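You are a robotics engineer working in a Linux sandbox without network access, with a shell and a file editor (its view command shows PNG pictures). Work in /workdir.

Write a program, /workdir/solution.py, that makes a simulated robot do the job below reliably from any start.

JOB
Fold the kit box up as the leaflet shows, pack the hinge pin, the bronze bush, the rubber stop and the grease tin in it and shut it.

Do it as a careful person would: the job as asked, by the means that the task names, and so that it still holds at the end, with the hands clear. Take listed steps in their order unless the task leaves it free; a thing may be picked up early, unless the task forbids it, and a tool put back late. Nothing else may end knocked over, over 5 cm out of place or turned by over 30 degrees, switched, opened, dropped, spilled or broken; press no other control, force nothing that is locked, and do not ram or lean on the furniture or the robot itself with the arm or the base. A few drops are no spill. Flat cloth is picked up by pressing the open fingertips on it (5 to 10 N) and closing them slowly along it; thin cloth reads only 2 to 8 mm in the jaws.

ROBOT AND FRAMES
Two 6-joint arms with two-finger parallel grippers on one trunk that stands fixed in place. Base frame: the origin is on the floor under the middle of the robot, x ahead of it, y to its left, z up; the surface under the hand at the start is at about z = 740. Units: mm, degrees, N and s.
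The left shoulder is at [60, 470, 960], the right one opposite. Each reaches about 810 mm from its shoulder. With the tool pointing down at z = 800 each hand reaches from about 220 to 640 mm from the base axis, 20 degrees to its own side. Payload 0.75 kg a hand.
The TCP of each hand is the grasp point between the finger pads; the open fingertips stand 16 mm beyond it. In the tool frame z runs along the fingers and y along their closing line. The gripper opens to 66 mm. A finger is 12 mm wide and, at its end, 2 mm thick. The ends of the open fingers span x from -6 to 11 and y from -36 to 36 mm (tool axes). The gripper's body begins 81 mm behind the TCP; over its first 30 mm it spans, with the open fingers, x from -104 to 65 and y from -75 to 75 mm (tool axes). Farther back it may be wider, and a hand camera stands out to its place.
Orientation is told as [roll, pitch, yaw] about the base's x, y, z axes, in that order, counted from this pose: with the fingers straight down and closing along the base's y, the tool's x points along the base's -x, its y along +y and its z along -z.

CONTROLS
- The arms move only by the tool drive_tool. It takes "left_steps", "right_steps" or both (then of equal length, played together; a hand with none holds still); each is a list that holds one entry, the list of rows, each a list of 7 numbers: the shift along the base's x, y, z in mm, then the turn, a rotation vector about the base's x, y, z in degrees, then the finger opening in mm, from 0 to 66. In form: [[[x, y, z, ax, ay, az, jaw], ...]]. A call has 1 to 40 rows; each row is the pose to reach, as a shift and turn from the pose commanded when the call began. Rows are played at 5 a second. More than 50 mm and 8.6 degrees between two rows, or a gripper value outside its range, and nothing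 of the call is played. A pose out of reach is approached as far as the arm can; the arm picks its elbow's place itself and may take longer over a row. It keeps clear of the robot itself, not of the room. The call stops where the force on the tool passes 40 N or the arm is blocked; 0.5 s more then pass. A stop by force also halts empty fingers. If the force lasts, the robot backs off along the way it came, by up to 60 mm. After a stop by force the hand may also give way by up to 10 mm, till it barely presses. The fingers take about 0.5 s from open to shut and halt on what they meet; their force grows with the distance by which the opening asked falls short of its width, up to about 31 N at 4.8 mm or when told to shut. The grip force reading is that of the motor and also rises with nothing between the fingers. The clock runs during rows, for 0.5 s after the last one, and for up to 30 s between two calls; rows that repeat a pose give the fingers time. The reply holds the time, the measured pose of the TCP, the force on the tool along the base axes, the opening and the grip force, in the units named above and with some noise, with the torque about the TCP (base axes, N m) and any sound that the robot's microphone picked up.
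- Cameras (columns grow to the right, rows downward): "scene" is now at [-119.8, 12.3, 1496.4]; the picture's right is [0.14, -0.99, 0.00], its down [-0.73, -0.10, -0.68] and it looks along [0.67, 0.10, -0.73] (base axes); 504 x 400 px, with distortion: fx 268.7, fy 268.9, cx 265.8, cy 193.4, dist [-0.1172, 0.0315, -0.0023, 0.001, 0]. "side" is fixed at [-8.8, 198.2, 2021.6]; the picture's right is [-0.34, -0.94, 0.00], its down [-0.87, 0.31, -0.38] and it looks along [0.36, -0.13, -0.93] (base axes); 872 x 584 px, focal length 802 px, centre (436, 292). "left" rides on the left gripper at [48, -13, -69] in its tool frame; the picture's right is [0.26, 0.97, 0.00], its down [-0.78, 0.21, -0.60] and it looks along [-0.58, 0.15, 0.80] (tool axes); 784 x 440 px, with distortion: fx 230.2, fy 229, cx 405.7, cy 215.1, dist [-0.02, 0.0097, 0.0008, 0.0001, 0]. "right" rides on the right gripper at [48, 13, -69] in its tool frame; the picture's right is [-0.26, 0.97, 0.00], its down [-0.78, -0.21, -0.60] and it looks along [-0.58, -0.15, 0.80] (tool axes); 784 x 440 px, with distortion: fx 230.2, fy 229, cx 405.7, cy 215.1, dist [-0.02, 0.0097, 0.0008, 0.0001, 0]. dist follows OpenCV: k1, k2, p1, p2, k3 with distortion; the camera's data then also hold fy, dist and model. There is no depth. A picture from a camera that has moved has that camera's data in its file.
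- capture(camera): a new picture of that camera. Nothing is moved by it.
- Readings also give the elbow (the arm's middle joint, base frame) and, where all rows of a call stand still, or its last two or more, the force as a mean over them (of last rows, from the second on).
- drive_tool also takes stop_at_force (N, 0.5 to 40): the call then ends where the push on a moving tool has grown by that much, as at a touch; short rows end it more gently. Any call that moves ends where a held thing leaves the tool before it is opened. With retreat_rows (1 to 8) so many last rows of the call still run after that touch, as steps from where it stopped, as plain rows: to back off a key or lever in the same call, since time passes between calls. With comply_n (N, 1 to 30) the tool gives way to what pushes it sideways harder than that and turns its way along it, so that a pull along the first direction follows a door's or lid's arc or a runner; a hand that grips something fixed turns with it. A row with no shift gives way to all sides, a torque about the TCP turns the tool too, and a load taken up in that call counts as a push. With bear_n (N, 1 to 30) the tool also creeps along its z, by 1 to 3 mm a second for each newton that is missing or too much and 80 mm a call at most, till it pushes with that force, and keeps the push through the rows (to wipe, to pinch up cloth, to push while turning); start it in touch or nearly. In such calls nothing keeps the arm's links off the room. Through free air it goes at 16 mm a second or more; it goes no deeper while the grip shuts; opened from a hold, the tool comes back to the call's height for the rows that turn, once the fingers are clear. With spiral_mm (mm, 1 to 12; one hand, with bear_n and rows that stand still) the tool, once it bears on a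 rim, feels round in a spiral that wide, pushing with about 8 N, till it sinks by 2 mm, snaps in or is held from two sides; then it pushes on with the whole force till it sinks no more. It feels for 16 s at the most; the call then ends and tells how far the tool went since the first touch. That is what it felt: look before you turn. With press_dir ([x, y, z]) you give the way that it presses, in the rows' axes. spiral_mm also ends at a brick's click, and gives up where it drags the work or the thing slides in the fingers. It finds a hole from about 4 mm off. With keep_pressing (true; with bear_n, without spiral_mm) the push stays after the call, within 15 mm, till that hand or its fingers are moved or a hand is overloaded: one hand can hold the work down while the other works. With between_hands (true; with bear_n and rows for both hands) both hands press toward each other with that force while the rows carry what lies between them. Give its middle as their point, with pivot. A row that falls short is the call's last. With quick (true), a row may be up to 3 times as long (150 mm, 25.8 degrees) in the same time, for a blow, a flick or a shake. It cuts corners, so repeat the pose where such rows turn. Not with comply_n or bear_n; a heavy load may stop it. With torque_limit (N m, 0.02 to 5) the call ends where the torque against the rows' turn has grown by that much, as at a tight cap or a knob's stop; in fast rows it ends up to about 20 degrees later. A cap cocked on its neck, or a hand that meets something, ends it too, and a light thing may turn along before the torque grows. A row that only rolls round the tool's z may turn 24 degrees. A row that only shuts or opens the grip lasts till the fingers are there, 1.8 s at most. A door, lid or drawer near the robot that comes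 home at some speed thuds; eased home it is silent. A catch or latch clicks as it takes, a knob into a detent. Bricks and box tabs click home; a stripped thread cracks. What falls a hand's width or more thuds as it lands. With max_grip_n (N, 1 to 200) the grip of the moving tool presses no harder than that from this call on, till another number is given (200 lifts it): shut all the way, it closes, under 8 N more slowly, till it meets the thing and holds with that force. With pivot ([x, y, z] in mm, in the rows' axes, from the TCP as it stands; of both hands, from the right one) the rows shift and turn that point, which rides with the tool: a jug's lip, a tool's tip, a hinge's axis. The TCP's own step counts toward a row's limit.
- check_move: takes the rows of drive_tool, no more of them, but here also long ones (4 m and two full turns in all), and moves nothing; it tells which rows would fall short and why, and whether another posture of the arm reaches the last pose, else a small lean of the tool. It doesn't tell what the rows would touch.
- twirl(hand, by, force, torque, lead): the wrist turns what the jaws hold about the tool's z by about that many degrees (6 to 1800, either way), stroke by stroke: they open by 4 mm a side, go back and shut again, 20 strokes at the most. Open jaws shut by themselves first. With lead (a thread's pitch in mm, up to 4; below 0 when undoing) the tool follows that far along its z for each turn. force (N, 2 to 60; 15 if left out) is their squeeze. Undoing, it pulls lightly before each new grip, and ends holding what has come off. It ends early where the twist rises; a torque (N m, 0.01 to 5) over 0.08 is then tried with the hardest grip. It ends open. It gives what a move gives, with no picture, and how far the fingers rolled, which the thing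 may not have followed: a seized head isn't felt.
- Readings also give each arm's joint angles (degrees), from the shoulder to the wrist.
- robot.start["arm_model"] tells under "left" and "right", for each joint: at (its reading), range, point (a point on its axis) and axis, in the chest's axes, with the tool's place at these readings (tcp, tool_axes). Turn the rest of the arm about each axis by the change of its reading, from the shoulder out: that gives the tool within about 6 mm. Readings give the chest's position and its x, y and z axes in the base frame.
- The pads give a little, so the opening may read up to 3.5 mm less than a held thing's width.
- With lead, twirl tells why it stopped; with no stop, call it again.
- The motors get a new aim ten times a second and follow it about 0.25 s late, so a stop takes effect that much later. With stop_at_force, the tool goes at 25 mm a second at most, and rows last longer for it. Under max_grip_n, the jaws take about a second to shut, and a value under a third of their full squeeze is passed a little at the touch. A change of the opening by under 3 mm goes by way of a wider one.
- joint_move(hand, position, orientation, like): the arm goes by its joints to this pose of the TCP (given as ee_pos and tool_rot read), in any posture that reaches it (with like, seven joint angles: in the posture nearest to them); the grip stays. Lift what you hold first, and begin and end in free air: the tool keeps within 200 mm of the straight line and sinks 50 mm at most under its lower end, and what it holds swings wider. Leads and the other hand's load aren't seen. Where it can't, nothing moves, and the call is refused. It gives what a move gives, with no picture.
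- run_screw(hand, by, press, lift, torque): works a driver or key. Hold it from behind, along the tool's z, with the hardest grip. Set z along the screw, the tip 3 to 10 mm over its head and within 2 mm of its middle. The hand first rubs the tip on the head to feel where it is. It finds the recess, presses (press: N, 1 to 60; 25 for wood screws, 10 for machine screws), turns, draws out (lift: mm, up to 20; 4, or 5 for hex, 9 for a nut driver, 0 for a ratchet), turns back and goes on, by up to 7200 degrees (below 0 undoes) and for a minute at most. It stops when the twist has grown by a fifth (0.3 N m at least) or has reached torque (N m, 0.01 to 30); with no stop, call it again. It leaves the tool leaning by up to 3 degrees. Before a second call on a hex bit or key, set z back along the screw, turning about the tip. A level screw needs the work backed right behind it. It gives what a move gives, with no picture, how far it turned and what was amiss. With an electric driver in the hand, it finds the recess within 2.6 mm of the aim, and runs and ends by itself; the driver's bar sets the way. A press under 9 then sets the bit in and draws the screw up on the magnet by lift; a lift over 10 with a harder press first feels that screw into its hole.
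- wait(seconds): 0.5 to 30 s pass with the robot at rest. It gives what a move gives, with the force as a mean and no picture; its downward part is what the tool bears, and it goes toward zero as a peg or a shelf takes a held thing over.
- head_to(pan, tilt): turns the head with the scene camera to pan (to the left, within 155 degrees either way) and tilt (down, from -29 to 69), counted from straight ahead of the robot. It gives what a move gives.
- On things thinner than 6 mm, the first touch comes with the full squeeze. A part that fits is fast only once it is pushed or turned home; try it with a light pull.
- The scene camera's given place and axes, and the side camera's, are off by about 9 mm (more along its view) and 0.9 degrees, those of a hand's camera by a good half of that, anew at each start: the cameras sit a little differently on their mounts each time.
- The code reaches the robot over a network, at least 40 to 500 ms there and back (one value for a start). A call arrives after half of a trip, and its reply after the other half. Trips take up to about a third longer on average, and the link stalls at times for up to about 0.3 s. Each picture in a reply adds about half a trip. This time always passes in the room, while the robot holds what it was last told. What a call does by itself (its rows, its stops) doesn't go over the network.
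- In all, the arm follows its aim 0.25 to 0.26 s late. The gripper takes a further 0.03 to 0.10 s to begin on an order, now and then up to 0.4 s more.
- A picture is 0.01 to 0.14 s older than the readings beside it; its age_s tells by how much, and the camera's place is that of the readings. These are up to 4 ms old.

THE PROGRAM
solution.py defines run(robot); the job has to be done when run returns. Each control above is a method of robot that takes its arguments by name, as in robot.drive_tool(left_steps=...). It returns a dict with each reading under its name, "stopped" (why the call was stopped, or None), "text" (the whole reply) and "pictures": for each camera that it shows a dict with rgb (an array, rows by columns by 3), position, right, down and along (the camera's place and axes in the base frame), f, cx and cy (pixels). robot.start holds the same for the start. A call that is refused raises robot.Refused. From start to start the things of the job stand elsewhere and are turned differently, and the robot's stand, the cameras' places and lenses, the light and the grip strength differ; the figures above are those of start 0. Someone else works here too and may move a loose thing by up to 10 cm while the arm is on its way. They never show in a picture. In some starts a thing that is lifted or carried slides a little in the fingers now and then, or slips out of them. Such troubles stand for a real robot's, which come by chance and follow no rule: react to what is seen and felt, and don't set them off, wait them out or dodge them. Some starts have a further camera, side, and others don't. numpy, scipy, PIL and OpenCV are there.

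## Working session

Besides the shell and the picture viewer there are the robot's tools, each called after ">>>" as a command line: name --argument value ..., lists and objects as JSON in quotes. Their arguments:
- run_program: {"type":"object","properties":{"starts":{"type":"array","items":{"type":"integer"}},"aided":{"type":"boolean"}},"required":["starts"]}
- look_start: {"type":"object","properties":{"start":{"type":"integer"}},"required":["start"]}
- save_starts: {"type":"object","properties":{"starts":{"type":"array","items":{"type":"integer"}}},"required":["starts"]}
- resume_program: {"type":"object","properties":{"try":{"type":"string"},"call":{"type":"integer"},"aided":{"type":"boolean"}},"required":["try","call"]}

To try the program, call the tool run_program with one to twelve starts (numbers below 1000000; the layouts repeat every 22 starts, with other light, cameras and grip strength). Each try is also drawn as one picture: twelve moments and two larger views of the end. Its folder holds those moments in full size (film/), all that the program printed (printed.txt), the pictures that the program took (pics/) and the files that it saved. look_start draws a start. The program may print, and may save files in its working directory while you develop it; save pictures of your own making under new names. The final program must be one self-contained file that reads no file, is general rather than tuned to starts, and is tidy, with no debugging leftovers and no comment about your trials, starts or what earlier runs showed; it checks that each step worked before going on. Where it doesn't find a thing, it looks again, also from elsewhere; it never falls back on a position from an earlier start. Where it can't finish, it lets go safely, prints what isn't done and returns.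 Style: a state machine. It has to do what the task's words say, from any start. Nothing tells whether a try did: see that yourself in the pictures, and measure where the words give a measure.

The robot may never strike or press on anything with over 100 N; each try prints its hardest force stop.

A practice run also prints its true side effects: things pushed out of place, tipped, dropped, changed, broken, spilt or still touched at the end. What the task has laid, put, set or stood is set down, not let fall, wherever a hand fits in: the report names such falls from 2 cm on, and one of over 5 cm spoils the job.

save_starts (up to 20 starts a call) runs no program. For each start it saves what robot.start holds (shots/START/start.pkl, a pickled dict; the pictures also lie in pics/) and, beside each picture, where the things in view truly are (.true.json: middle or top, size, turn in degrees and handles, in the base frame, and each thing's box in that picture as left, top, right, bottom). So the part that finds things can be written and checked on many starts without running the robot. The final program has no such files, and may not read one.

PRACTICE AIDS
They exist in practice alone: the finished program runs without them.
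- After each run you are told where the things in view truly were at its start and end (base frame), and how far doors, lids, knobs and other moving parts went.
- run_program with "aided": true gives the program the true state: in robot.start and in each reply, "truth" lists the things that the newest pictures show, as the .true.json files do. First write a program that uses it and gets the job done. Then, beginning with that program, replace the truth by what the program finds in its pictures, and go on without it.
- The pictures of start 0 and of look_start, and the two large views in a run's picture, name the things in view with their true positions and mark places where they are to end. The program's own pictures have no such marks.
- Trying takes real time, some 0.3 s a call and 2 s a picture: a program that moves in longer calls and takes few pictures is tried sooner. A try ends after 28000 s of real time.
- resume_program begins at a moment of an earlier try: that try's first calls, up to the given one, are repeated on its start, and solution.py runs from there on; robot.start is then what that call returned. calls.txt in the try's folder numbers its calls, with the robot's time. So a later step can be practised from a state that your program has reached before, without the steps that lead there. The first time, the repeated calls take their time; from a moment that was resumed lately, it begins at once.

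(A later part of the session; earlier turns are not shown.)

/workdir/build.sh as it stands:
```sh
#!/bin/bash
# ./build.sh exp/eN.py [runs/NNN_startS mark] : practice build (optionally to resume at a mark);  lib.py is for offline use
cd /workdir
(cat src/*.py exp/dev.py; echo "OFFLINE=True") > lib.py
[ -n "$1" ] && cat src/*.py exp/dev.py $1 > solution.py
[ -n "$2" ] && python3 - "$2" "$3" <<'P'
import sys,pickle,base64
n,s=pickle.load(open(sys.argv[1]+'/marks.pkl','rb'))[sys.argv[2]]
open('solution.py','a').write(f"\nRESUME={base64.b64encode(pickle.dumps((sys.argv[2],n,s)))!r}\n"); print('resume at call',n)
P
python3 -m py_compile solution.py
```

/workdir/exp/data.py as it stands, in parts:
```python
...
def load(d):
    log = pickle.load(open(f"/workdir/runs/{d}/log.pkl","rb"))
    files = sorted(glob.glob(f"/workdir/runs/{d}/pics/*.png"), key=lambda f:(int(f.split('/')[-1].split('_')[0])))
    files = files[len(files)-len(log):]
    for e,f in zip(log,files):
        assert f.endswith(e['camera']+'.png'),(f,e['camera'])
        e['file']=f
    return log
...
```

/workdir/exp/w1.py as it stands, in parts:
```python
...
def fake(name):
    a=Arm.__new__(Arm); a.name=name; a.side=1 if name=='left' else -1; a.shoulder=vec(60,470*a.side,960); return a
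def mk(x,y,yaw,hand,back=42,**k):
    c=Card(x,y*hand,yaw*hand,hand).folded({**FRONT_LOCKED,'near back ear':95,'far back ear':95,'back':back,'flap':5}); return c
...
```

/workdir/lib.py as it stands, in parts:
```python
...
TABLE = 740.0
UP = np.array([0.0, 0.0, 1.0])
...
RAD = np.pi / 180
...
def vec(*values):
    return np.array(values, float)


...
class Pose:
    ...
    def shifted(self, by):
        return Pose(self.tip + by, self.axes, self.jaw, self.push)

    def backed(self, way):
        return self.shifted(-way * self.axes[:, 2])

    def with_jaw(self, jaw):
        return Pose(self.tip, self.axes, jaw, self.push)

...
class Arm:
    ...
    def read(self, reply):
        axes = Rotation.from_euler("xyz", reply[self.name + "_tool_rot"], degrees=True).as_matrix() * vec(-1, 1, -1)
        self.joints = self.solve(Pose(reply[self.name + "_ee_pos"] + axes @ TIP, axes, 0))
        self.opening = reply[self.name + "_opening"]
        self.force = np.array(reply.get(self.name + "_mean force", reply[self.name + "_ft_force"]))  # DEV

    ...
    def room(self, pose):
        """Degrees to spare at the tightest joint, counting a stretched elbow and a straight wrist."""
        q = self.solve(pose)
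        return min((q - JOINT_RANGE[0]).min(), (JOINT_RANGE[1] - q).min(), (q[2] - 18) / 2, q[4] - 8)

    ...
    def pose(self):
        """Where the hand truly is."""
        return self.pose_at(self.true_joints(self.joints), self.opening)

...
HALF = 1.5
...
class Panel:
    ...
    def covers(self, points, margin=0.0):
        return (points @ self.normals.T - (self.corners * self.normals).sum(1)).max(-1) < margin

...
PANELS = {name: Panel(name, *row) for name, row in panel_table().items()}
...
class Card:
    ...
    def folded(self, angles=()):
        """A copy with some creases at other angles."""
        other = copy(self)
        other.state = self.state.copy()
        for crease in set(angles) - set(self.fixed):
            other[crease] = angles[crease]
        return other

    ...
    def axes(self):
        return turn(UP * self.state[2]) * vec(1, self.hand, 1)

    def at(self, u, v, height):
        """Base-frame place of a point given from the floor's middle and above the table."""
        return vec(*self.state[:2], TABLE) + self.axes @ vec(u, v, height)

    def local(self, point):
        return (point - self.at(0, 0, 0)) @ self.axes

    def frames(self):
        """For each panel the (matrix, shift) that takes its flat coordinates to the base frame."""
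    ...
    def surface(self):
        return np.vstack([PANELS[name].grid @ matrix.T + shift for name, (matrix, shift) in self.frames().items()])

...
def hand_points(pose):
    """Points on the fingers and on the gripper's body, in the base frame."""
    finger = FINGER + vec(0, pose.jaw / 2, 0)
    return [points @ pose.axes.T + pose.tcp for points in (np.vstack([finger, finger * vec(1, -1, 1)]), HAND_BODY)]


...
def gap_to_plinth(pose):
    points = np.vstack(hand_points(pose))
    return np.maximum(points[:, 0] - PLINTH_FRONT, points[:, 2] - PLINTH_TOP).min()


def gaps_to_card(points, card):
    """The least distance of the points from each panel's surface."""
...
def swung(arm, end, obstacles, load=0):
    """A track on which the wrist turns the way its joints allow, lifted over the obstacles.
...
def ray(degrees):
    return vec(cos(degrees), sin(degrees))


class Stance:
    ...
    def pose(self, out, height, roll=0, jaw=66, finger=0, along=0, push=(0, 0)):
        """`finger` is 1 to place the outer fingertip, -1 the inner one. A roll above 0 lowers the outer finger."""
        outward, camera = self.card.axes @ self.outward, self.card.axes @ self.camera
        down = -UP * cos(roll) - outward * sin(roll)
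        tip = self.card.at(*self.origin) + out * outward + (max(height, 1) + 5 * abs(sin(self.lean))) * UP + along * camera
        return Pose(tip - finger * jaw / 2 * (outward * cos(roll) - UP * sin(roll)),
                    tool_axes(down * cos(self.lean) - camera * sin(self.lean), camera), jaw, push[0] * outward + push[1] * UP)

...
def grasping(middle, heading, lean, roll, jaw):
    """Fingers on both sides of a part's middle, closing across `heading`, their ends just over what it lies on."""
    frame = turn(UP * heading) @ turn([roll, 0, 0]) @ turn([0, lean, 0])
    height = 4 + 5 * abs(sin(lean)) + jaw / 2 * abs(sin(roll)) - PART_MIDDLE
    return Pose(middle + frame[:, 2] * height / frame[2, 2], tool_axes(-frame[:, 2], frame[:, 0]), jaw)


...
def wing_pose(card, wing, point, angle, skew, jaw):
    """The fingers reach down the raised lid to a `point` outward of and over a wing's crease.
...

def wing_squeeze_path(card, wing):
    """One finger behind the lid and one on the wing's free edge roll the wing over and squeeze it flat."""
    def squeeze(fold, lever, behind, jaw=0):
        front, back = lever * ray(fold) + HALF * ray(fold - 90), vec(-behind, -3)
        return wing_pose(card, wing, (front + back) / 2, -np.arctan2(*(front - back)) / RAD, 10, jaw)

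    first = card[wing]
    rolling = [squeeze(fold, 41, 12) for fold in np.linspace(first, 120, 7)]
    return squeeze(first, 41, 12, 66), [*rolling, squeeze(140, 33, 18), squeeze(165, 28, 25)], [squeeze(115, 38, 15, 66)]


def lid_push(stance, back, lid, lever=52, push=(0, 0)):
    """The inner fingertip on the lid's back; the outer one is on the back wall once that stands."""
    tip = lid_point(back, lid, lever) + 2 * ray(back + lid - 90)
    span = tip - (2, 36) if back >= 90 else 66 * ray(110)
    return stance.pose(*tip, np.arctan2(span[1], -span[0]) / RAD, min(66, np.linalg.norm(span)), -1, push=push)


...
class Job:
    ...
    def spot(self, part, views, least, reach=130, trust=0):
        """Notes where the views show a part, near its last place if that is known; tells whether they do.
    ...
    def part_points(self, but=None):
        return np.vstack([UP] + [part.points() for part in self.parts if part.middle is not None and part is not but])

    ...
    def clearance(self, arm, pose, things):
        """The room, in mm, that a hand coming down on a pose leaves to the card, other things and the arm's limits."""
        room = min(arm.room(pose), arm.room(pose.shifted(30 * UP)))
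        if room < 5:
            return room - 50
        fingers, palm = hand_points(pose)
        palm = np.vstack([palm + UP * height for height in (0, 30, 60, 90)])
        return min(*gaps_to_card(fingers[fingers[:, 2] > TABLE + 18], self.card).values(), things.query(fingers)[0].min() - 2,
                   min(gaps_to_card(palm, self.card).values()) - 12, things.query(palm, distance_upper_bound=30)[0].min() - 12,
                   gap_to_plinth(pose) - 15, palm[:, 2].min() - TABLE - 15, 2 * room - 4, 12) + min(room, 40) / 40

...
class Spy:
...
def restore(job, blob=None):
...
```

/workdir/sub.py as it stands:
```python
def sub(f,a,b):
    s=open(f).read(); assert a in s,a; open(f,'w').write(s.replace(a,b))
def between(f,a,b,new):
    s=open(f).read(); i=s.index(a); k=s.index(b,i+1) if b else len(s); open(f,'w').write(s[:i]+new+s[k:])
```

View /workdir/runs/061_start28/film.png

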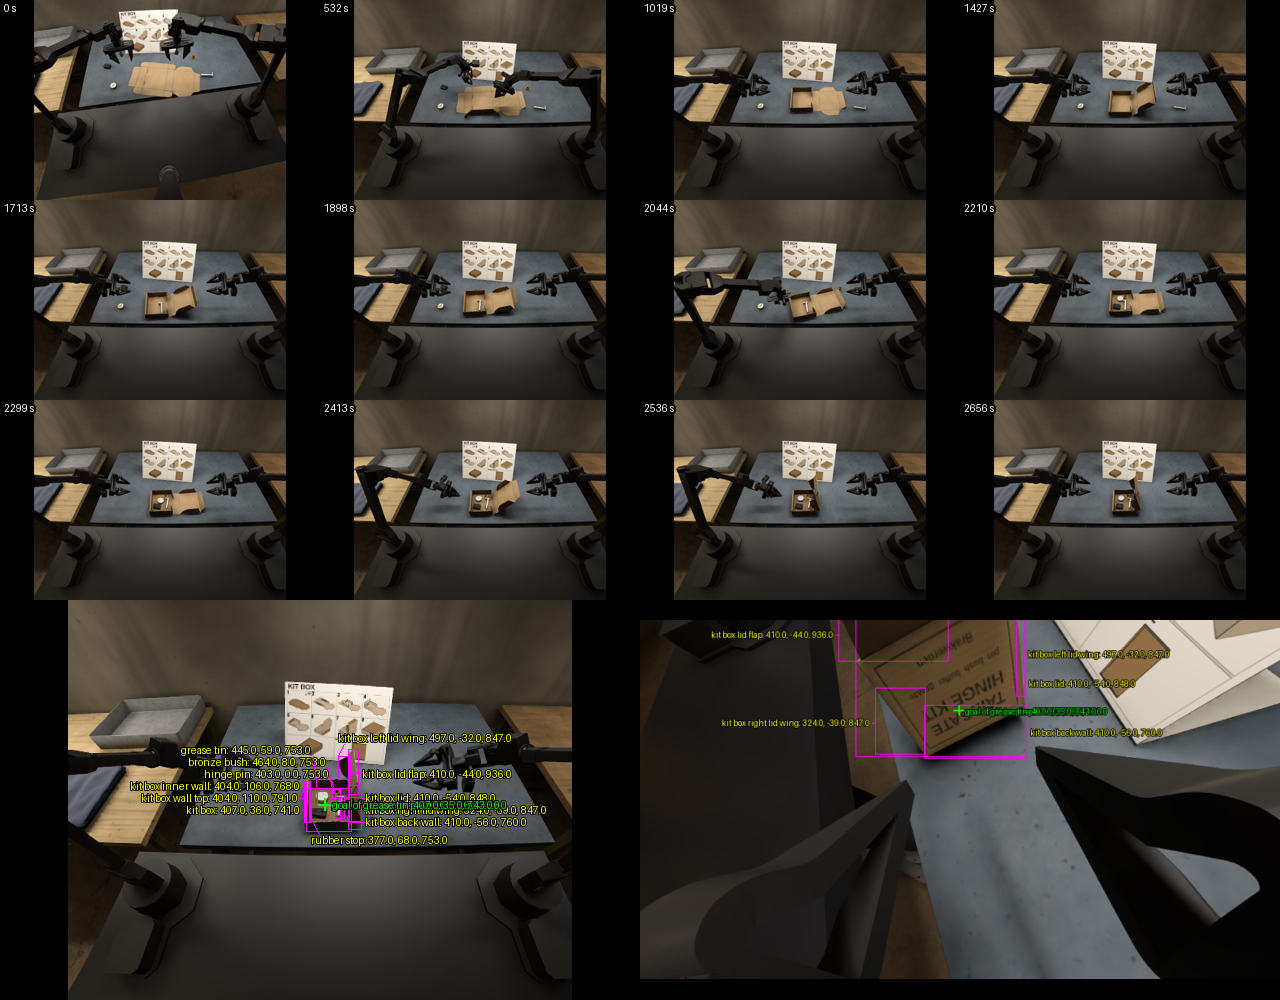

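```bash
cd /workdir && cat > exp/m1.py <<'E'
import sys; sys.path.insert(0,'/workdir'); sys.path.insert(0,'/workdir/exp')
import lib, base64
from lib import *
def at_mark(run,name):
    class R:
        start=pickle.load(open('/workdir/shots/0/start.pkl','rb')); Refused=Exception
    j=Job(Spy(R())); n,s=pickle.load(open(f'/workdir/runs/{run}/marks.pkl','rb'))[name]
    restore(j,base64.b64encode(pickle.dumps((name,n,s)))); return j
def calls(run): return pickle.load(open(f'/workdir/runs/{run}/calls.pkl','rb'))
def near(j,pose):
    f,b=hand_points(pose); g=gaps_to_card(f[f[:,2]>TABLE+18],j.card); gb=gaps_to_card(b,j.card)
    k=min(g,key=g.get); kb=min(gb,key=gb.get); return f"fingers {k} {g[k]:.0f}; body {kb} {gb[kb]:.0f}"
if __name__=='__main__':
    run='061_start28'; C=calls(run)
    for m,pi,lo,hi in (('brbupa2',1,692,709),('brbupa3',1,747,758),('brbupa5',1,814,823),('grtipa1',3,936,945),('grtipa2',3,952,962)):
        j=at_mark(run,m); p=j.parts[pi]; print(m,j.card.state[:3],j.card.local(p.middle))
        for c in C:
            for a in j.body.arms:
                d=c[a.name]
                if lo<=d['n']<=hi and a.name==('right' if pi==1 else 'left'):
                    a.joints,a.opening=d['q'],d['jaw']; print('  ',d['n'],j.card.local(a.pose.tip),(a.pose.axes[:,2]@j.card.axes).round(2),'cmd',j.card.local(d['P'][0]),'jaw',round(a.opening),'F',d['F'].round(),near(j,a.pose))
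E
python3 exp/m1.py
```

```text
brbupa2 [403.6  52.9  -0.6] [121.4 207.4  10. ]
   693 [ 95.  210.1 190.4] [-0.2 -0.6 -0.8] cmd [ 92.3 200.6 202.5] jaw 66 F [-13.  -6.  -2.] fingers flap 24; body flap 95
   694 [118.4 208.2  77.5] [-0.2 -0.4 -0.9] cmd [114.9 196.2  85.4] jaw 66 F [2. 0. 3.] fingers far wing 12; body flap 33
   696 [120.3 217.7  62. ] [-0.1 -0.5 -0.9] cmd [121.1 210.9  69.6] jaw 62 F [1. 1. 4.] fingers far wing 13; body flap 26
   697 [120.  218.8   5. ] [-0.1 -0.5 -0.9] cmd [124.1 209.8  16.6] jaw 62 F [-12.  -4.   4.] fingers lid 36; body lid 11
   698 [124.8 216.3   7.5] [-0.1 -0.5 -0.9] cmd [125.4 209.2  18.3] jaw 62 F [-13.  -6.   4.] fingers flap 34; body lid 14
   699 [122.2 217.6   3.9] [-0.1 -0.5 -0.9] cmd [122.8 210.4  18.7] jaw 62 F [ 4.  3. -2.] fingers lid 37; body lid 13
   700 [121.7 218.2   3.9] [-0.1 -0.5 -0.9] cmd [126.1 209.1  23.5] jaw 62 F [ 0. -0. -4.] fingers lid 37; body lid 13
   701 [124.8 217.2   7.8] [-0.1 -0.5 -0.9] cmd [127.5 208.4  24.6] jaw 62 F [-6. -2. -1.] fingers flap 33; body lid 15
   702 [125.3 217.5   7.8] [-0.1 -0.5 -0.9] cmd [121.  212.1  11.1] jaw 24 F [-6. -2.  6.] fingers flap 32; body lid 16
   703 [125.2 218.1  24.9] [-0.1 -0.5 -0.9] cmd [126.2 208.9  48. ] jaw 24 F [ 8.  3. -7.] fingers far wing 22; body far wing 15
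   704 [59.5 14.9 58.3] [ 0.5 -0.2 -0.8] cmd [45.1 23.7 26.5] jaw 24 F [ -7. -10.  22.] fingers far side 23; body near back ear 52
   705 [62.1 11.2 58.3] [ 0.5 -0.2 -0.8] cmd [45.9 24.4 26.5] jaw 25 F [ 3. 10. 31.] fingers far side 21; body near back ear 49
   706 [61.5 11.1 58.7] [ 0.6 -0.3 -0.8] cmd [48.7 21.5 40.1] jaw 25 F [ 8. 16. 33.] fingers far side 21; body near back ear 44
   707 [61.  13.5 60.3] [ 0.6 -0.3 -0.8] cmd [49.7 22.3 40.1] jaw 24 F [ -7. -12.   2.] fingers far side 22; body near back ear 44
   708 [120.9 216.2  15.8] [-0.1 -0.5 -0.9] cmd [121.5 210.9  26.4] jaw 24 F [-0.  1.  3.] fingers flap 24; body lid 15
   709 [122.1 215.7  14.8] [-0.1 -0.5 -0.9] cmd [125.4 209.2  30.6] jaw 24 F [-4. -1.  1.] fingers flap 25; body lid 14
brbupa3 [412.9  72.1   1.9] [104.  243.2  10. ]
   748 [ 77.2 242.6 129.5] [-0.2 -0.6 -0.8] cmd [ 76.6 231.8 141.8] jaw 66 F [-12.  -6.   1.] fingers lid 20; body lid 101
   749 [104.  243.4  77.6] [-0.2 -0.4 -0.9] cmd [ 98.3 231.5  85.3] jaw 66 F [3. 0. 4.] fingers lid 17; body lid 66
   751 [107.5 241.6  61.1] [-0.2 -0.4 -0.9] cmd [105.9 236.1  70.4] jaw 62 F [1. 1. 4.] fingers flap 18; body lid 58
   752 [106.8 242.7   5.2] [-0.2 -0.4 -0.9] cmd [109.4 234.8  17.9] jaw 62 F [-14.  -5.   4.] fingers far wing 24; body lid 18
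   753 [109.  242.9   6.7] [-0.2 -0.4 -0.9] cmd [110.3 234.9  19.1] jaw 62 F [-14.  -6.   3.] fingers far wing 24; body lid 19
   754 [108.8 244.    4.8] [-0.2 -0.4 -0.9] cmd [107.1 237.7  11.9] jaw 32 F [-13.  -5.   6.] fingers far wing 19; body lid 19
   755 [107.7 244.4  23.9] [-0.2 -0.4 -0.9] cmd [110.8 235.2  48.3] jaw 32 F [14.  6. -6.] fingers far wing 17; body lid 32
   756 [110.6 243.7  31.6] [-0.2 -0.4 -0.9] cmd [44.7 19.7 29.4] jaw 0 F [3. 1. 3.] fingers far wing 17; body lid 39
   757 [109.8 244.   30.3] [-0.2 -0.4 -0.9] cmd [112.1 234.4  49. ] jaw 0 F [-5. -1.  4.] fingers far wing 17; body lid 38
   758 [122.  279.3  97.3] [-0.3 -0.4 -0.9] cmd [130.4 272.  134.3] jaw 12 F [-1.  0. -4.] fingers far wing 31; body lid 99
brbupa5 [413.1  57.    1.5] [104.8 227.4  10. ]
   815 [101.1 225.5  76.9] [-0.2 -0.4 -0.9] cmd [ 99.4 215.8  85.5] jaw 66 F [-4. -3.  2.] fingers flap -0; body flap 57
   817 [105.1 225.3  61.7] [-0.2 -0.4 -0.9] cmd [100.  215.3  70.5] jaw 62 F [2. 0. 3.] fingers flap -1; body flap 47
   818 [103.4 225.2   7.2] [-0.2 -0.4 -0.9] cmd [104.5 213.6  18.7] jaw 62 F [-14.  -5.   4.] fingers lid -0; body flap 11
   819 [105.4 224.3   7.1] [-0.2 -0.4 -0.9] cmd [101.1 216.6  11.6] jaw 6 F [7. 3. 7.] fingers lid 0; body flap 10
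   820 [105.4 224.3   7.1] [-0.2 -0.4 -0.9] cmd [101.1 216.6  11.6] jaw 6 F [8. 3. 6.] fingers lid 0; body flap 10
   821 [123.2 260.3  82.2] [-0.2 -0.4 -0.9] cmd [127.6 252.2 110.9] jaw 18 F [ 2.  2. -6.] fingers lid 30; body flap 68
   822 [-32.1 281.1 200. ] [ 0.2 -0.8 -0.6] cmd [-29.9 277.3 214.7] jaw 66 F [ 8.  2. -3.] fingers flap 95; body flap 152
   823 [-32.1 281.2 199.9] [ 0.2 -0.8 -0.6] cmd [-29.9 277.3 214.7] jaw 66 F [ 8.  2. -3.] fingers flap 95; body flap 152
grtipa1 [409.8  51.5   1.5] [39.3 -7.3 10. ]
   937 [39.9 -7.2 76.6] [ 0.1  0.1 -1. ] cmd [41.3 -6.4 85.6] jaw 66 F [-9. 10.  0.] fingers far side 34; body rim 92
   939 [40.5 -6.9 61. ] [ 0.1  0.1 -1. ] cmd [ 39.6 -11.   65.9] jaw 60 F [ 1. -1.  4.] fingers far side 25; body rim 76
   940 [44.  -3.  25.9] [ 0.1  0.1 -1. ] cmd [ 39.3 -10.3  10.7] jaw 60 F [-7.  9. 21.] fingers far side 11; body rim 39
   941 [48.4  1.8 25.7] [ 0.2  0.2 -1. ] cmd [ 39.5 -10.5  10.7] jaw 59 F [ 2.  0. 29.] fingers far side 8; body rim 36
   942 [48.2  2.  25.6] [ 0.2  0.2 -1. ] cmd [41.8 -8.3 19.3] jaw 60 F [ 3. -2. 30.] fingers far side 8; body rim 33
   943 [48.6  2.3 25.6] [ 0.2  0.2 -0.9] cmd [42.9 -7.6 23. ] jaw 60 F [ 4. -4. 37.] fingers far side 9; body rim 29
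   944 [48.   2.2 26.9] [ 0.2  0.2 -0.9] cmd [43.2 -7.8 23. ] jaw 60 F [-7.  7.  1.] fingers far side 10; body rim 30
   945 [ 29.7 -17.4 107.4] [ 0.2  0.2 -0.9] cmd [ 28.3 -16.1 128.8] jaw 66 F [ 8. -9. -3.] fingers rim 57; body rim 112
grtipa2 [410.5  50.8   1.7] [39.7 -7.4 10. ]
   953 [40.6 -6.7 74.6] [ 0.1  0.1 -1. ] cmd [41.7 -6.5 85.6] jaw 66 F [-7.  8.  1.] fingers far side 32; body rim 90
   955 [40.2 -6.7 60.2] [ 0.1  0.1 -1. ] cmd [ 39.4 -10.5  66. ] jaw 60 F [ 0. -1.  2.] fingers far side 25; body rim 75
   956 [44.  -3.4 23.9] [ 0.1  0.1 -1. ] cmd [39.1 -9.7 10.8] jaw 59 F [-4.  6. 19.] fingers far side 10; body rim 37
   957 [47.3  0.4 23.3] [ 0.2  0.1 -1. ] cmd [39.2 -9.7 10.8] jaw 59 F [ 0.  1. 25.] fingers far side 8; body inner 34
   958 [47.4  1.1 23. ] [ 0.2  0.2 -1. ] cmd [40.5 -8.3 16.2] jaw 59 F [ 2. -1. 28.] fingers far side 8; body rim 32
   959 [47.4  1.5 22.8] [ 0.2  0.2 -1. ] cmd [42.3 -6.7 23.1] jaw 60 F [ 5. -4. 29.] fingers far side 8; body rim 29
   960 [47.8  2.1 22.4] [ 0.2  0.2 -0.9] cmd [42.8 -7.  23.1] jaw 60 F [ 4. -3. 40.] fingers far side 9; body rim 26
   961 [44.5  6.2 22.6] [ 0.2  0.2 -0.9] cmd [ 37.7 -12.9   6.6] jaw 59 F [ 4. -5.  0.] fingers far side 12; body rim 26
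   962 [ 29.  -17.5 104.2] [ 0.2  0.2 -0.9] cmd [ 24.8 -12.5 124.3] jaw 66 F [ 8. -9. -3.] fingers rim 54; body rim 108
```

```bash
cd /workdir && cat > exp/m2.py <<'E'
from m1 import *
for run,m,pi,lo,hi in (('061_start30','brbupa0',1,629,631),('061_start28','brbupa0',1,632,634),('061_start28','brbupa1',1,657,659),('061_start28','grtipa0',3,917,919)):
    C=calls(run); j=at_mark(run,m); p=j.parts[pi]; print(run,m,j.card.state[:3],j.card.local(p.middle))
    for c in C:
        for a in j.body.arms:
            d=c[a.name]
            if lo<=d['n']<=hi and a.name==('right' if pi==1 else 'left'):
                a.joints,a.opening=d['q'],d['jaw']; print('  ',d['n'],d['t'],j.card.local(a.pose.tip),(a.pose.axes[:,2]@j.card.axes).round(2),'jaw',round(a.opening),'F',d['F'].round(),near(j,a.pose))
# swing of brbupa2
j=at_mark('061_start28','brbupa2'); a=j.body.right; p=j.parts[1]; C=calls('061_start28')
d=[c['right'] for c in C if c['right']['n']==703][0]; a.joints,a.opening=d['q'],d['jaw']; a.goal=a.pose.with_jaw(0)
target=j.card.at(p.spot[0],p.spot[1]*j.card.hand,13); down=grasping(target,199.4,30,0,34).with_jaw(0)
ob=np.vstack([j.card.surface(),j.part_points(but=p),j.leaflet]); ob=ob[ob[:,2]>TABLE+15]
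for q in swung(a,down.shifted(12*UP),ob,17): print(j.card.local(q.tip),(q.axes[:,2]@j.card.axes).round(2),near(j,q.with_jaw(24)),round(a.room(q)))
E
cd exp && python3 m2.py; cd ..; python3 - <<'E'
import pickle
L=pickle.load(open('/workdir/runs/061_start28/log.pkl','rb'))
for l in L:
    if 620<l['n']<830:
        t=l['true']; b=t.get('kit box'); u=t.get('bronze bush')
        print(l['n'],l['camera'],b and (b['centre'],b['yaw'],b['tilt']),u and u['centre'],{k:round(v) for k,v in l['angles'].items() if k in('back','lid','flap','far wing')})
E
```

```text
061_start30 brbupa0 [415.2 -37.6  -1.4] [ 132.8 -258.    10. ]
   629 1180.7 [ 132.1 -259.6    3.1] [ 0.2 -0.1 -1. ] jaw 32 F [-2. -2.  5.] fingers far side 124; body far side 93
   630 1181.9 [ 130.8 -259.8   20.4] [ 0.1 -0.1 -1. ] jaw 32 F [ 0. -0. -7.] fingers far side 124; body far side 94
   631 1184.2 [  87.9 -131.    61.3] [ 0.1 -0.1 -1. ] jaw 0 F [ 5.  4. -0.] fingers far side 38; body far side 93
061_start28 brbupa0 [403.6  53.1  -0.5] [145.2 358.4  10. ]
   632 1497.0 [146.4 359.2   5.6] [ 0.2 -0.3 -0.9] jaw 24 F [-4. -0.  5.] fingers far wing 105; body far wing 71
   633 1498.7 [146.9 359.2  23.9] [ 0.2 -0.3 -0.9] jaw 24 F [ 3.  1. -7.] fingers far wing 92; body far wing 64
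   634 1501.5 [124.3 273.7 155.4] [ 0.1 -0.3 -0.9] jaw 0 F [1. 1. 4.] fingers lid 56; body flap 90
061_start28 brbupa1 [403.6  53.   -0.6] [127.7 303.5  10. ]
   657 1557.2 [130.  306.2   5.1] [ 0.1 -0.3 -0.9] jaw 23 F [-3. -0.  6.] fingers far wing 75; body lid 30
   658 1558.8 [128.9 307.   21.6] [ 0.  -0.3 -0.9] jaw 22 F [-0. -0. -7.] fingers far wing 64; body lid 41
   659 1561.1 [126.3 281.9 132.9] [ 0.1 -0.3 -0.9] jaw 0 F [1. 1. 4.] fingers far wing 50; body flap 81
061_start28 grtipa0 [409.8  51.6   1.5] [ -19.2 -292.9   10. ]
   917 2186.2 [ -17.5 -292.1    5.1] [ 0.1 -0.3 -0.9] jaw 44 F [-0.  1.  1.] fingers front 153; body rim 122
   918 2187.8 [ -16.9 -290.5   27.4] [ 0.1 -0.3 -0.9] jaw 44 F [ 1. -0. -6.] fingers front 158; body front 127
   919 2192.1 [ 41.3 -24.7  25.8] [ 0.2 -0.3 -0.9] jaw 0 F [-4.  5.  0.] fingers floor 21; body far back ear 48
[125.2 218.1  57.9] [-0.1 -0.5 -0.9] fingers far wing 13; body flap 26 23
[125.2 218.1  91. ] [-0.1 -0.5 -0.9] fingers lid 10; body flap 34 26
[125.2 218.1 124. ] [-0.1 -0.5 -0.9] fingers lid 16; body flap 59 25
[125.2 218.1 157. ] [-0.1 -0.5 -0.9] fingers lid 25; body flap 87 23
[120.  210.9 169.6] [-0.1 -0.4 -0.9] fingers flap 32; body flap 86 22
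[115.4 203.6 169.6] [-0.1 -0.4 -0.9] fingers flap 27; body flap 79 22
[111.2 196.1 195.1] [-0.1 -0.3 -0.9] fingers flap 30; body flap 94 19
[107.4 188.2 195.1] [-0.  -0.3 -0.9] fingers flap 30; body flap 92 19
[103.8 179.9 194.9] [-0.  -0.3 -1. ] fingers flap 35; body flap 91 18
[ 99.5 171.1 194.7] [ 0.  -0.2 -1. ] fingers far wing 40; body flap 89 18
[ 95.2 161.7 169.6] [ 0.1 -0.2 -1. ] fingers far wing 21; body flap 62 20
[ 90.9 151.6 169.6] [ 0.1 -0.2 -1. ] fingers far wing 26; body flap 62 20
[ 86.6 140.9 169.4] [ 0.1 -0.2 -1. ] fingers far wing 30; body flap 61 20
[ 82.3 129.5 169.2] [ 0.2 -0.1 -1. ] fingers far wing 35; body flap 62 20
[ 78.  117.3 163.2] [ 0.2 -0.1 -1. ] fingers far wing 38; body flap 58 20
[ 73.7 104.3 146.8] [ 0.3 -0.1 -1. ] fingers far wing 35; body flap 52 21
[ 69.3  90.7 138.6] [ 0.3 -0.1 -0.9] fingers far wing 39; body flap 60 21
[ 65.   76.3 122.2] [ 0.3 -0.1 -0.9] fingers far wing 39; body far wing 58 22
[ 60.6  61.2 101.6] [ 0.4 -0.1 -0.9] fingers far wing 45; body far wing 58 22
[56.3 45.5 73. ] [ 0.4 -0.1 -0.9] fingers far back ear 22; body far wing 54 22
[51.9 29.3 72.8] [ 0.5 -0.2 -0.9] fingers far back ear 30; body near wing 64 21
[51.9 29.3 47.1] [ 0.5 -0.2 -0.9] fingers far back ear 17; body near back ear 42 18
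[51.9 29.3 21.5] [ 0.5 -0.2 -0.9] fingers far back ear 3; body near back ear 21 16
624 scene ([399.0, 57.0, 741.0], 180.0, 0) [542.0, -302.0, 750.0] {'flap': 54, 'lid': 0, 'far wing': 97}
625 left ([399.0, 57.0, 741.0], 180.0, 0) [542.0, -302.0, 750.0] {'flap': 54, 'lid': 0, 'far wing': 97}
626 right ([399.0, 57.0, 741.0], 180.0, 0) [542.0, -302.0, 750.0] {'flap': 54, 'lid': 0, 'far wing': 97}
628 right ([399.0, 57.0, 741.0], 180.0, 0) [542.0, -302.0, 750.0] {'flap': 54, 'far wing': 97, 'lid': 0}
640 scene ([399.0, 57.0, 741.0], 180.0, 0) [524.0, -248.0, 750.0] {'flap': 54, 'lid': 0, 'far wing': 97}
641 left ([399.0, 57.0, 741.0], 180.0, 0) [524.0, -248.0, 750.0] {'flap': 54, 'lid': 0, 'far wing': 97}
642 right ([399.0, 57.0, 741.0], 180.0, 0) [524.0, -248.0, 750.0] {'flap': 54, 'lid': 0, 'far wing': 97}
643 scene ([399.0, 57.0, 741.0], 180.0, 0) [524.0, -248.0, 750.0] {'flap': 54, 'lid': 0, 'far wing': 97}
645 scene ([399.0, 57.0, 741.0], 180.0, 0) [524.0, -248.0, 750.0] {'flap': 54, 'lid': 0}
649 scene ([399.0, 57.0, 741.0], 180.0, 0) [524.0, -248.0, 750.0] {'flap': 54, 'lid': 0, 'far wing': 97}
650 left ([399.0, 57.0, 741.0], 180.0, 0) [524.0, -248.0, 750.0] {'flap': 54, 'lid': 0, 'far wing': 97}
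651 right ([399.0, 57.0, 741.0], 180.0, 0) [524.0, -248.0, 750.0] {'flap': 54, 'lid': 0, 'far wing': 97}
653 right ([399.0, 57.0, 741.0], 180.0, 0) [524.0, -248.0, 750.0] {'far wing': 97, 'flap': 54, 'lid': 0, 'back': 43}
665 scene ([399.0, 57.0, 741.0], 180.0, 0) [519.0, -166.0, 750.0] {'flap': 54, 'lid': 0, 'far wing': 97}
666 left ([399.0, 57.0, 741.0], 180.0, 0) [519.0, -166.0, 750.0] {'flap': 54, 'lid': 0, 'far wing': 97}
667 right ([399.0, 57.0, 741.0], 180.0, 0) [519.0, -166.0, 750.0] {'flap': 54, 'lid': 0, 'far wing': 97}
668 scene ([399.0, 57.0, 741.0], 180.0, 0) [519.0, -166.0, 750.0] {'flap': 54, 'lid': 0, 'far wing': 97}
670 scene ([399.0, 57.0, 741.0], 180.0, 0) [519.0, -166.0, 750.0] {'flap': 54, 'lid': 0}
671 left ([399.0, 57.0, 741.0], 180.0, 0) [519.0, -166.0, 750.0] {'flap': 54, 'lid': 0}
673 left ([399.0, 57.0, 741.0], 180.0, 0) [519.0, -166.0, 750.0] {'flap': 54}
675 left ([399.0, 57.0, 741.0], 180.0, 0) [519.0, -166.0, 750.0] {'far wing': 97, 'lid': 0}
677 left ([399.0, 57.0, 741.0], 180.0, 0) [519.0, -166.0, 750.0] {'flap': 54}
679 right ([399.0, 57.0, 741.0], 180.0, 0) [519.0, -166.0, 750.0] {'flap': 54, 'lid': 0}
681 right ([399.0, 57.0, 741.0], 180.0, 0) [519.0, -166.0, 750.0] {'flap': 54, 'lid': 0, 'far wing': 97, 'back': 43}
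683 right ([399.0, 57.0, 741.0], 180.0, 0) [519.0, -166.0, 750.0] {'flap': 54, 'lid': 0, 'far wing': 97, 'back': 43}
685 right ([399.0, 57.0, 741.0], 180.0, 0) [519.0, -166.0, 750.0] {'flap': 54, 'far wing': 97, 'lid': 0, 'back': 43}
690 scene ([399.0, 57.0, 741.0], 180.0, 0) [519.0, -166.0, 750.0] {'flap': 54, 'lid': 0, 'far wing': 97}
691 left ([399.0, 57.0, 741.0], 180.0, 0) [519.0, -166.0, 750.0] {'flap': 54, 'lid': 0, 'far wing': 97}
692 right ([399.0, 57.0, 741.0], 180.0, 0) [519.0, -166.0, 750.0] {'flap': 54, 'lid': 0, 'far wing': 97}
695 right ([383.0, 84.0, 741.0], -177.0, 0) [519.0, -166.0, 750.0] {'far wing': 97, 'flap': 54, 'lid': -3, 'back': 26}
722 scene ([384.0, 85.0, 741.0], -177.0, 0) [524.0, -165.0, 750.0] {'flap': 54, 'lid': -2, 'far wing': 97}
723 left ([384.0, 85.0, 741.0], -177.0, 0) [524.0, -165.0, 750.0] {'flap': 54, 'lid': -2, 'far wing': 97}
724 right ([384.0, 85.0, 741.0], -177.0, 0) [524.0, -165.0, 750.0] {'flap': 54, 'lid': -2, 'far wing': 97}
726 scene ([384.0, 85.0, 741.0], -177.0, 0) [524.0, -165.0, 750.0] {'flap': 54, 'lid': -2}
727 left ([384.0, 85.0, 741.0], -177.0, 0) [524.0, -165.0, 750.0] {'flap': 54, 'lid': -2}
728 right ([384.0, 85.0, 741.0], -177.0, 0) [524.0, -165.0, 750.0] {'flap': 54, 'lid': -2}
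745 scene ([407.0, 88.0, 741.0], -178.0, 0) [524.0, -165.0, 750.0] {'flap': 54, 'lid': -3, 'far wing': 97}
746 left ([407.0, 88.0, 741.0], -178.0, 0) [524.0, -165.0, 750.0] {'flap': 54, 'lid': -3, 'far wing': 97}
747 right ([407.0, 88.0, 741.0], -178.0, 0) [524.0, -165.0, 750.0] {'flap': 54, 'lid': -3, 'far wing': 97}
750 right ([402.0, 99.0, 741.0], -177.0, 0) [524.0, -165.0, 750.0] {'far wing': 97, 'flap': 62, 'lid': -3}
763 scene ([402.0, 99.0, 741.0], -177.0, 0) [522.0, -160.0, 750.0] {'flap': 54, 'lid': -3, 'far wing': 97}
764 left ([402.0, 99.0, 741.0], -177.0, 0) [522.0, -160.0, 750.0] {'flap': 54, 'lid': -3, 'far wing': 97}
765 right ([402.0, 99.0, 741.0], -177.0, 0) [522.0, -160.0, 750.0] {'flap': 54, 'lid': -3, 'far wing': 97}
766 scene ([402.0, 99.0, 741.0], -177.0, 0) [522.0, -160.0, 750.0] {'flap': 54, 'lid': -3, 'far wing': 97}
768 scene ([402.0, 99.0, 741.0], -177.0, 0) [522.0, -160.0, 750.0] {'flap': 54}
769 left ([402.0, 99.0, 741.0], -177.0, 0) [522.0, -160.0, 750.0] {'flap': 54}
771 left ([402.0, 99.0, 741.0], -177.0, 0) [522.0, -160.0, 750.0] {'flap': 54}
773 left ([402.0, 99.0, 741.0], -177.0, 0) [522.0, -160.0, 750.0] {'back': 19}
775 left ([402.0, 99.0, 741.0], -177.0, 0) [522.0, -160.0, 750.0] {'flap': 54}
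777 right ([402.0, 99.0, 741.0], -177.0, 0) [522.0, -160.0, 750.0] {'flap': 54}
779 right ([402.0, 99.0, 741.0], -177.0, 0) [522.0, -160.0, 750.0] {'flap': 54, 'lid': -3, 'far wing': 97, 'back': 19}
781 right ([402.0, 99.0, 741.0], -177.0, 0) [522.0, -160.0, 750.0] {'flap': 54, 'lid': -3, 'far wing': 97, 'back': 19}
783 right ([402.0, 99.0, 741.0], -177.0, 0) [522.0, -160.0, 750.0] {'flap': 54, 'far wing': 97, 'lid': -3, 'back': 19}
788 scene ([402.0, 99.0, 741.0], -177.0, 0) [522.0, -160.0, 750.0] {'flap': 54, 'lid': -3, 'far wing': 97}
789 left ([402.0, 99.0, 741.0], -177.0, 0) [522.0, -160.0, 750.0] {'flap': 54, 'lid': -3, 'far wing': 97}
790 right ([402.0, 99.0, 741.0], -177.0, 0) [522.0, -160.0, 750.0] {'flap': 54, 'lid': -3, 'far wing': 97}
792 scene ([402.0, 99.0, 741.0], -177.0, 0) [522.0, -160.0, 750.0] {'flap': 54}
793 left ([402.0, 99.0, 741.0], -177.0, 0) [522.0, -160.0, 750.0] {'flap': 54}
802 scene ([408.0, 62.0, 741.0], -178.0, 0) [522.0, -160.0, 750.0] {'flap': 54, 'lid': -2, 'far wing': 97}
803 left ([408.0, 62.0, 741.0], -178.0, 0) [522.0, -160.0, 750.0] {'flap': 54, 'lid': -2, 'far wing': 97}
804 right ([408.0, 62.0, 741.0], -178.0, 0) [522.0, -160.0, 750.0] {'flap': 54, 'lid': -2, 'far wing': 97}
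806 right ([408.0, 62.0, 741.0], -178.0, 0) [522.0, -160.0, 750.0] {'far wing': 97, 'flap': 54, 'lid': -2, 'back': 20}
812 scene ([408.0, 62.0, 741.0], -178.0, 0) [522.0, -160.0, 750.0] {'flap': 53, 'lid': -2, 'far wing': 97}
813 left ([408.0, 62.0, 741.0], -178.0, 0) [522.0, -160.0, 750.0] {'flap': 53, 'lid': -2, 'far wing': 97}
814 right ([408.0, 62.0, 741.0], -178.0, 0) [522.0, -160.0, 750.0] {'flap': 53, 'lid': -2, 'far wing': 97}
816 right ([408.0, 62.0, 741.0], -178.0, 0) [522.0, -160.0, 750.0] {'far wing': 97, 'flap': 53, 'lid': -2, 'back': 20}
825 scene ([373.0, 48.0, 741.0], -166.0, 0) [542.0, -243.0, 750.0] {'flap': 53, 'lid': 0, 'far wing': 84}
826 left ([373.0, 48.0, 741.0], -166.0, 0) [542.0, -243.0, 750.0] {'flap': 53, 'lid': 0, 'far wing': 84}
827 right ([373.0, 48.0, 741.0], -166.0, 0) [542.0, -243.0, 750.0] {'flap': 53, 'lid': 0, 'far wing': 84}
828 scene ([373.0, 48.0, 741.0], -166.0, 0) [542.0, -243.0, 750.0] {'flap': 53, 'lid': 0, 'far wing': 84}
```

```bash
cd /workdir && python3 - <<'E'
from sub import *
between('src/35_moves.py','def wing_squeeze_path','def lid_push','''def wing_squeeze_path(card, wing):
    """One finger behind the lid and one on the wing's free edge roll the wing over and squeeze it flat."""
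    def squeeze(fold, behind=24, jaw=0):
        front, back = 41 * ray(fold) + HALF * ray(fold - 90), vec(-behind, -3)
        angle = -np.arctan2(*(front - back)) / RAD
        return wing_pose(card, wing, (front + back) / 2, angle, 3 - angle / 4, jaw)

    first = card[wing]
    there = [*map(squeeze, np.linspace(first, 160, 11)), squeeze(172, 32)]
    return squeeze(first, jaw=66), there, [squeeze(150, jaw=66), squeeze(105, jaw=66)]


''')
sub('src/40_job.py','''        palm = np.vstack([palm + UP * height for height in (0, 30, 60, 90)])
''','''        spread = hand_points(pose.with_jaw(66))[0][::7]
        palm = np.vstack([palm + UP * height for height in (0, 30, 60, 90)] + [spread + UP * height for height in (75, 105, 135, 165)])
''')
E
./build.sh; cat > exp/w3.py <<'E'
import sys; sys.path.insert(0,'/workdir')
from lib import *
from w1 import fake,mk
import lib
arm=fake('left')
for wing in('near wing','far wing'):
    for place,back in (((412,-54,-1.5),42),((432,-54,-7),36),((392,-30,4),45),((432,-78,4),36),((392,-78,-7),45),((392,-30,-7),34)):
        c=mk(*place,1,back).folded({wing:76}); a,b,d=lib.wing_squeeze_path(c,wing)
        print(wing,place,back,[round(arm.room(p)) for p in [a.backed(85),a,*b,*d,d[-1].backed(85)]],round(min(gap_to_plinth(p) for p in b)))
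    c=mk(412,-54,-1.5,1).folded({wing:76,'flap':0}); a,b,d=lib.wing_squeeze_path(c,wing); M,s=c.frames()['lid']
    for fold,p in zip([*np.linspace(76,160,11),172],b):
        span=np.linalg.norm(41*ray(fold)+HALF*ray(fold-90)-vec(-24 if fold<170 else -32,-3))
        out=[]
        for f in np.split(hand_points(p.with_jaw(span))[0],2):
            l=(f-s)@M; on=PANELS['lid'].covers(l)|PANELS['flap'].covers(l); l=l[on]
            k=np.argmax(l[:,2]) if l[:,2].mean()<0 else np.argmin(l[:,2]); out.append(l[k])
        print(round(fold),round(span),*out)
E
cd exp; python3 w3.py
```

```text
near wing (412, -54, -1.5) 42 [37, 32, 32, 30, 28, 28, 28, 29, 31, 33, 36, 39, 43, 44, 38, 28, 36] 77
near wing (432, -54, -7) 36 [47, 45, 45, 43, 42, 41, 41, 42, 43, 43, 41, 39, 37, 36, 40, 41, 49] 123
near wing (392, -30, 4) 45 [27, 23, 23, 21, 19, 19, 19, 20, 22, 25, 28, 31, 35, 36, 31, 19, 26] 35
near wing (432, -78, 4) 36 [33, 36, 36, 33, 31, 30, 29, 29, 30, 32, 34, 37, 41, 42, 37, 29, 33] 70
near wing (392, -78, -7) 45 [37, 29, 29, 28, 27, 28, 28, 30, 32, 35, 38, 41, 44, 44, 40, 28, 37] 81
near wing (392, -30, -7) 34 [38, 43, 43, 44, 45, 44, 44, 44, 45, 46, 45, 43, 41, 39, 44, 44, 44] 84/workdir/exp/w3.py:16: RuntimeWarning: Mean of empty slice.
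  k=np.argmax(l[:,2]) if l[:,2].mean()<0 else np.argmin(l[:,2]); out.append(l[k])
numpy/_core/_methods.py:144: RuntimeWarning: invalid value encountered in scalar divide
  ret = ret.dtype.type(ret / rcount)
Traceback (most recent call last):
  File "/workdir/exp/w3.py", line 16, in <module>
    k=np.argmax(l[:,2]) if l[:,2].mean()<0 else np.argmin(l[:,2]); out.append(l[k])
                                                ~~~~~~~~~^^^^^^^^
ValueError: attempt to get argmin of an empty sequence
```

```bash
cd /workdir/exp && python3 - <<'E'
s=open('w3.py').read().replace("            k=np.argmax","            if not len(l): continue\n            k=np.argmax"); open('w3.py','w').write(s)
E
python3 w3.py
```

```text
near wing (412, -54, -1.5) 42 [37, 32, 32, 30, 28, 28, 28, 29, 31, 33, 36, 39, 43, 44, 38, 28, 36] 77
near wing (432, -54, -7) 36 [47, 45, 45, 43, 42, 41, 41, 42, 43, 43, 41, 39, 37, 36, 40, 41, 49] 123
near wing (392, -30, 4) 45 [27, 23, 23, 21, 19, 19, 19, 20, 22, 25, 28, 31, 35, 36, 31, 19, 26] 35
near wing (432, -78, 4) 36 [33, 36, 36, 33, 31, 30, 29, 29, 30, 32, 34, 37, 41, 42, 37, 29, 33] 70
near wing (392, -78, -7) 45 [37, 29, 29, 28, 27, 28, 28, 30, 32, 35, 38, 41, 44, 44, 40, 28, 37] 81
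near wing (392, -30, -7) 34 [38, 43, 43, 44, 45, 44, 44, 44, 45, 46, 45, 43, 41, 39, 44, 44, 44] 84
76 55 [-50.8 307.5   0.7]
84 53 [-49.  307.1   0.4] [-87.8 244.4  44.6]
93 50 [-47.1 306.8  -0.2] [-86.5 235.   41. ]
101 47 [-58.3 235.8  -1.1] [-86.7 238.1  38.4]
110 44 [-58.1 235.6  -1.6] [-87.6 257.6  37.5]
118 40 [-58.  235.5  -2.2] [-74.2 234.5  36.1]
126 37 [-57.9 235.3  -2.9] [-69.1 234.7  33.8]
135 33 [-68.2 234.9  -2.4] [-54.1 235.1  29.6]
143 30 [-68.  235.1  -1.6] [-24.7 306.6  22.6]
152 26 [-67.7 235.3  -0.8] [-19.5 305.2  11. ]
160 23 [-67.1 235.6   0.1] [-15.1 307.2  -4. ]
172 13 [-59.  235.6   0.3] [-13.  306.8 -14. ]
far wing (412, -54, -1.5) 42 [29, 25, 25, 26, 28, 29, 31, 32, 34, 35, 37, 38, 38, 39, 37, 30, 31] 217
far wing (432, -54, -7) 36 [13, 12, 12, 13, 15, 17, 19, 21, 22, 24, 26, 27, 28, 28, 27, 18, 21] 264
far wing (392, -30, 4) 45 [38, 36, 36, 37, 38, 39, 40, 41, 42, 39, 36, 33, 32, 32, 34, 40, 40] 173
far wing (432, -78, 4) 36 [31, 25, 25, 26, 27, 29, 30, 32, 33, 34, 35, 36, 36, 37, 36, 29, 36] 210
far wing (392, -78, -7) 45 [22, 21, 21, 22, 23, 25, 26, 28, 29, 31, 33, 34, 36, 36, 34, 26, 25] 220
far wing (392, -30, -7) 34 [22, 20, 20, 21, 23, 24, 26, 28, 29, 31, 32, 33, 33, 33, 33, 25, 29] 225
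76 55 [ 59.1 236.2   0.2]
84 53 [ 58.8 236.   -0.1]
93 50 [ 58.5 235.9  -0.6] [ 87.5 238.9  40.9]
101 47 [ 58.2 235.8  -1.1] [ 87.1 238.   38.2]
110 44 [ 58.  235.6  -1.6] [ 87.  249.6  37. ]
118 40 [ 57.9 235.5  -2.2] [ 74.1 234.5  36.1]
126 37 [ 57.8 235.3  -2.9] [ 69.  234.7  33.8]
135 33 [ 68.1 234.9  -2.4] [ 54.  235.1  29.6]
143 30 [ 80.  271.3  -1.3] [ 50.1 234.9  24.4]
152 26 [ 79.1 276.    1.2] [ 27.7 305.7  15. ]
160 23 [ 77.9 285.    3.4] [ 23.  308.3   1.9]
172 13 [ 72.3 301.7   4.8] [ 20.6 308.   -7.7]
```

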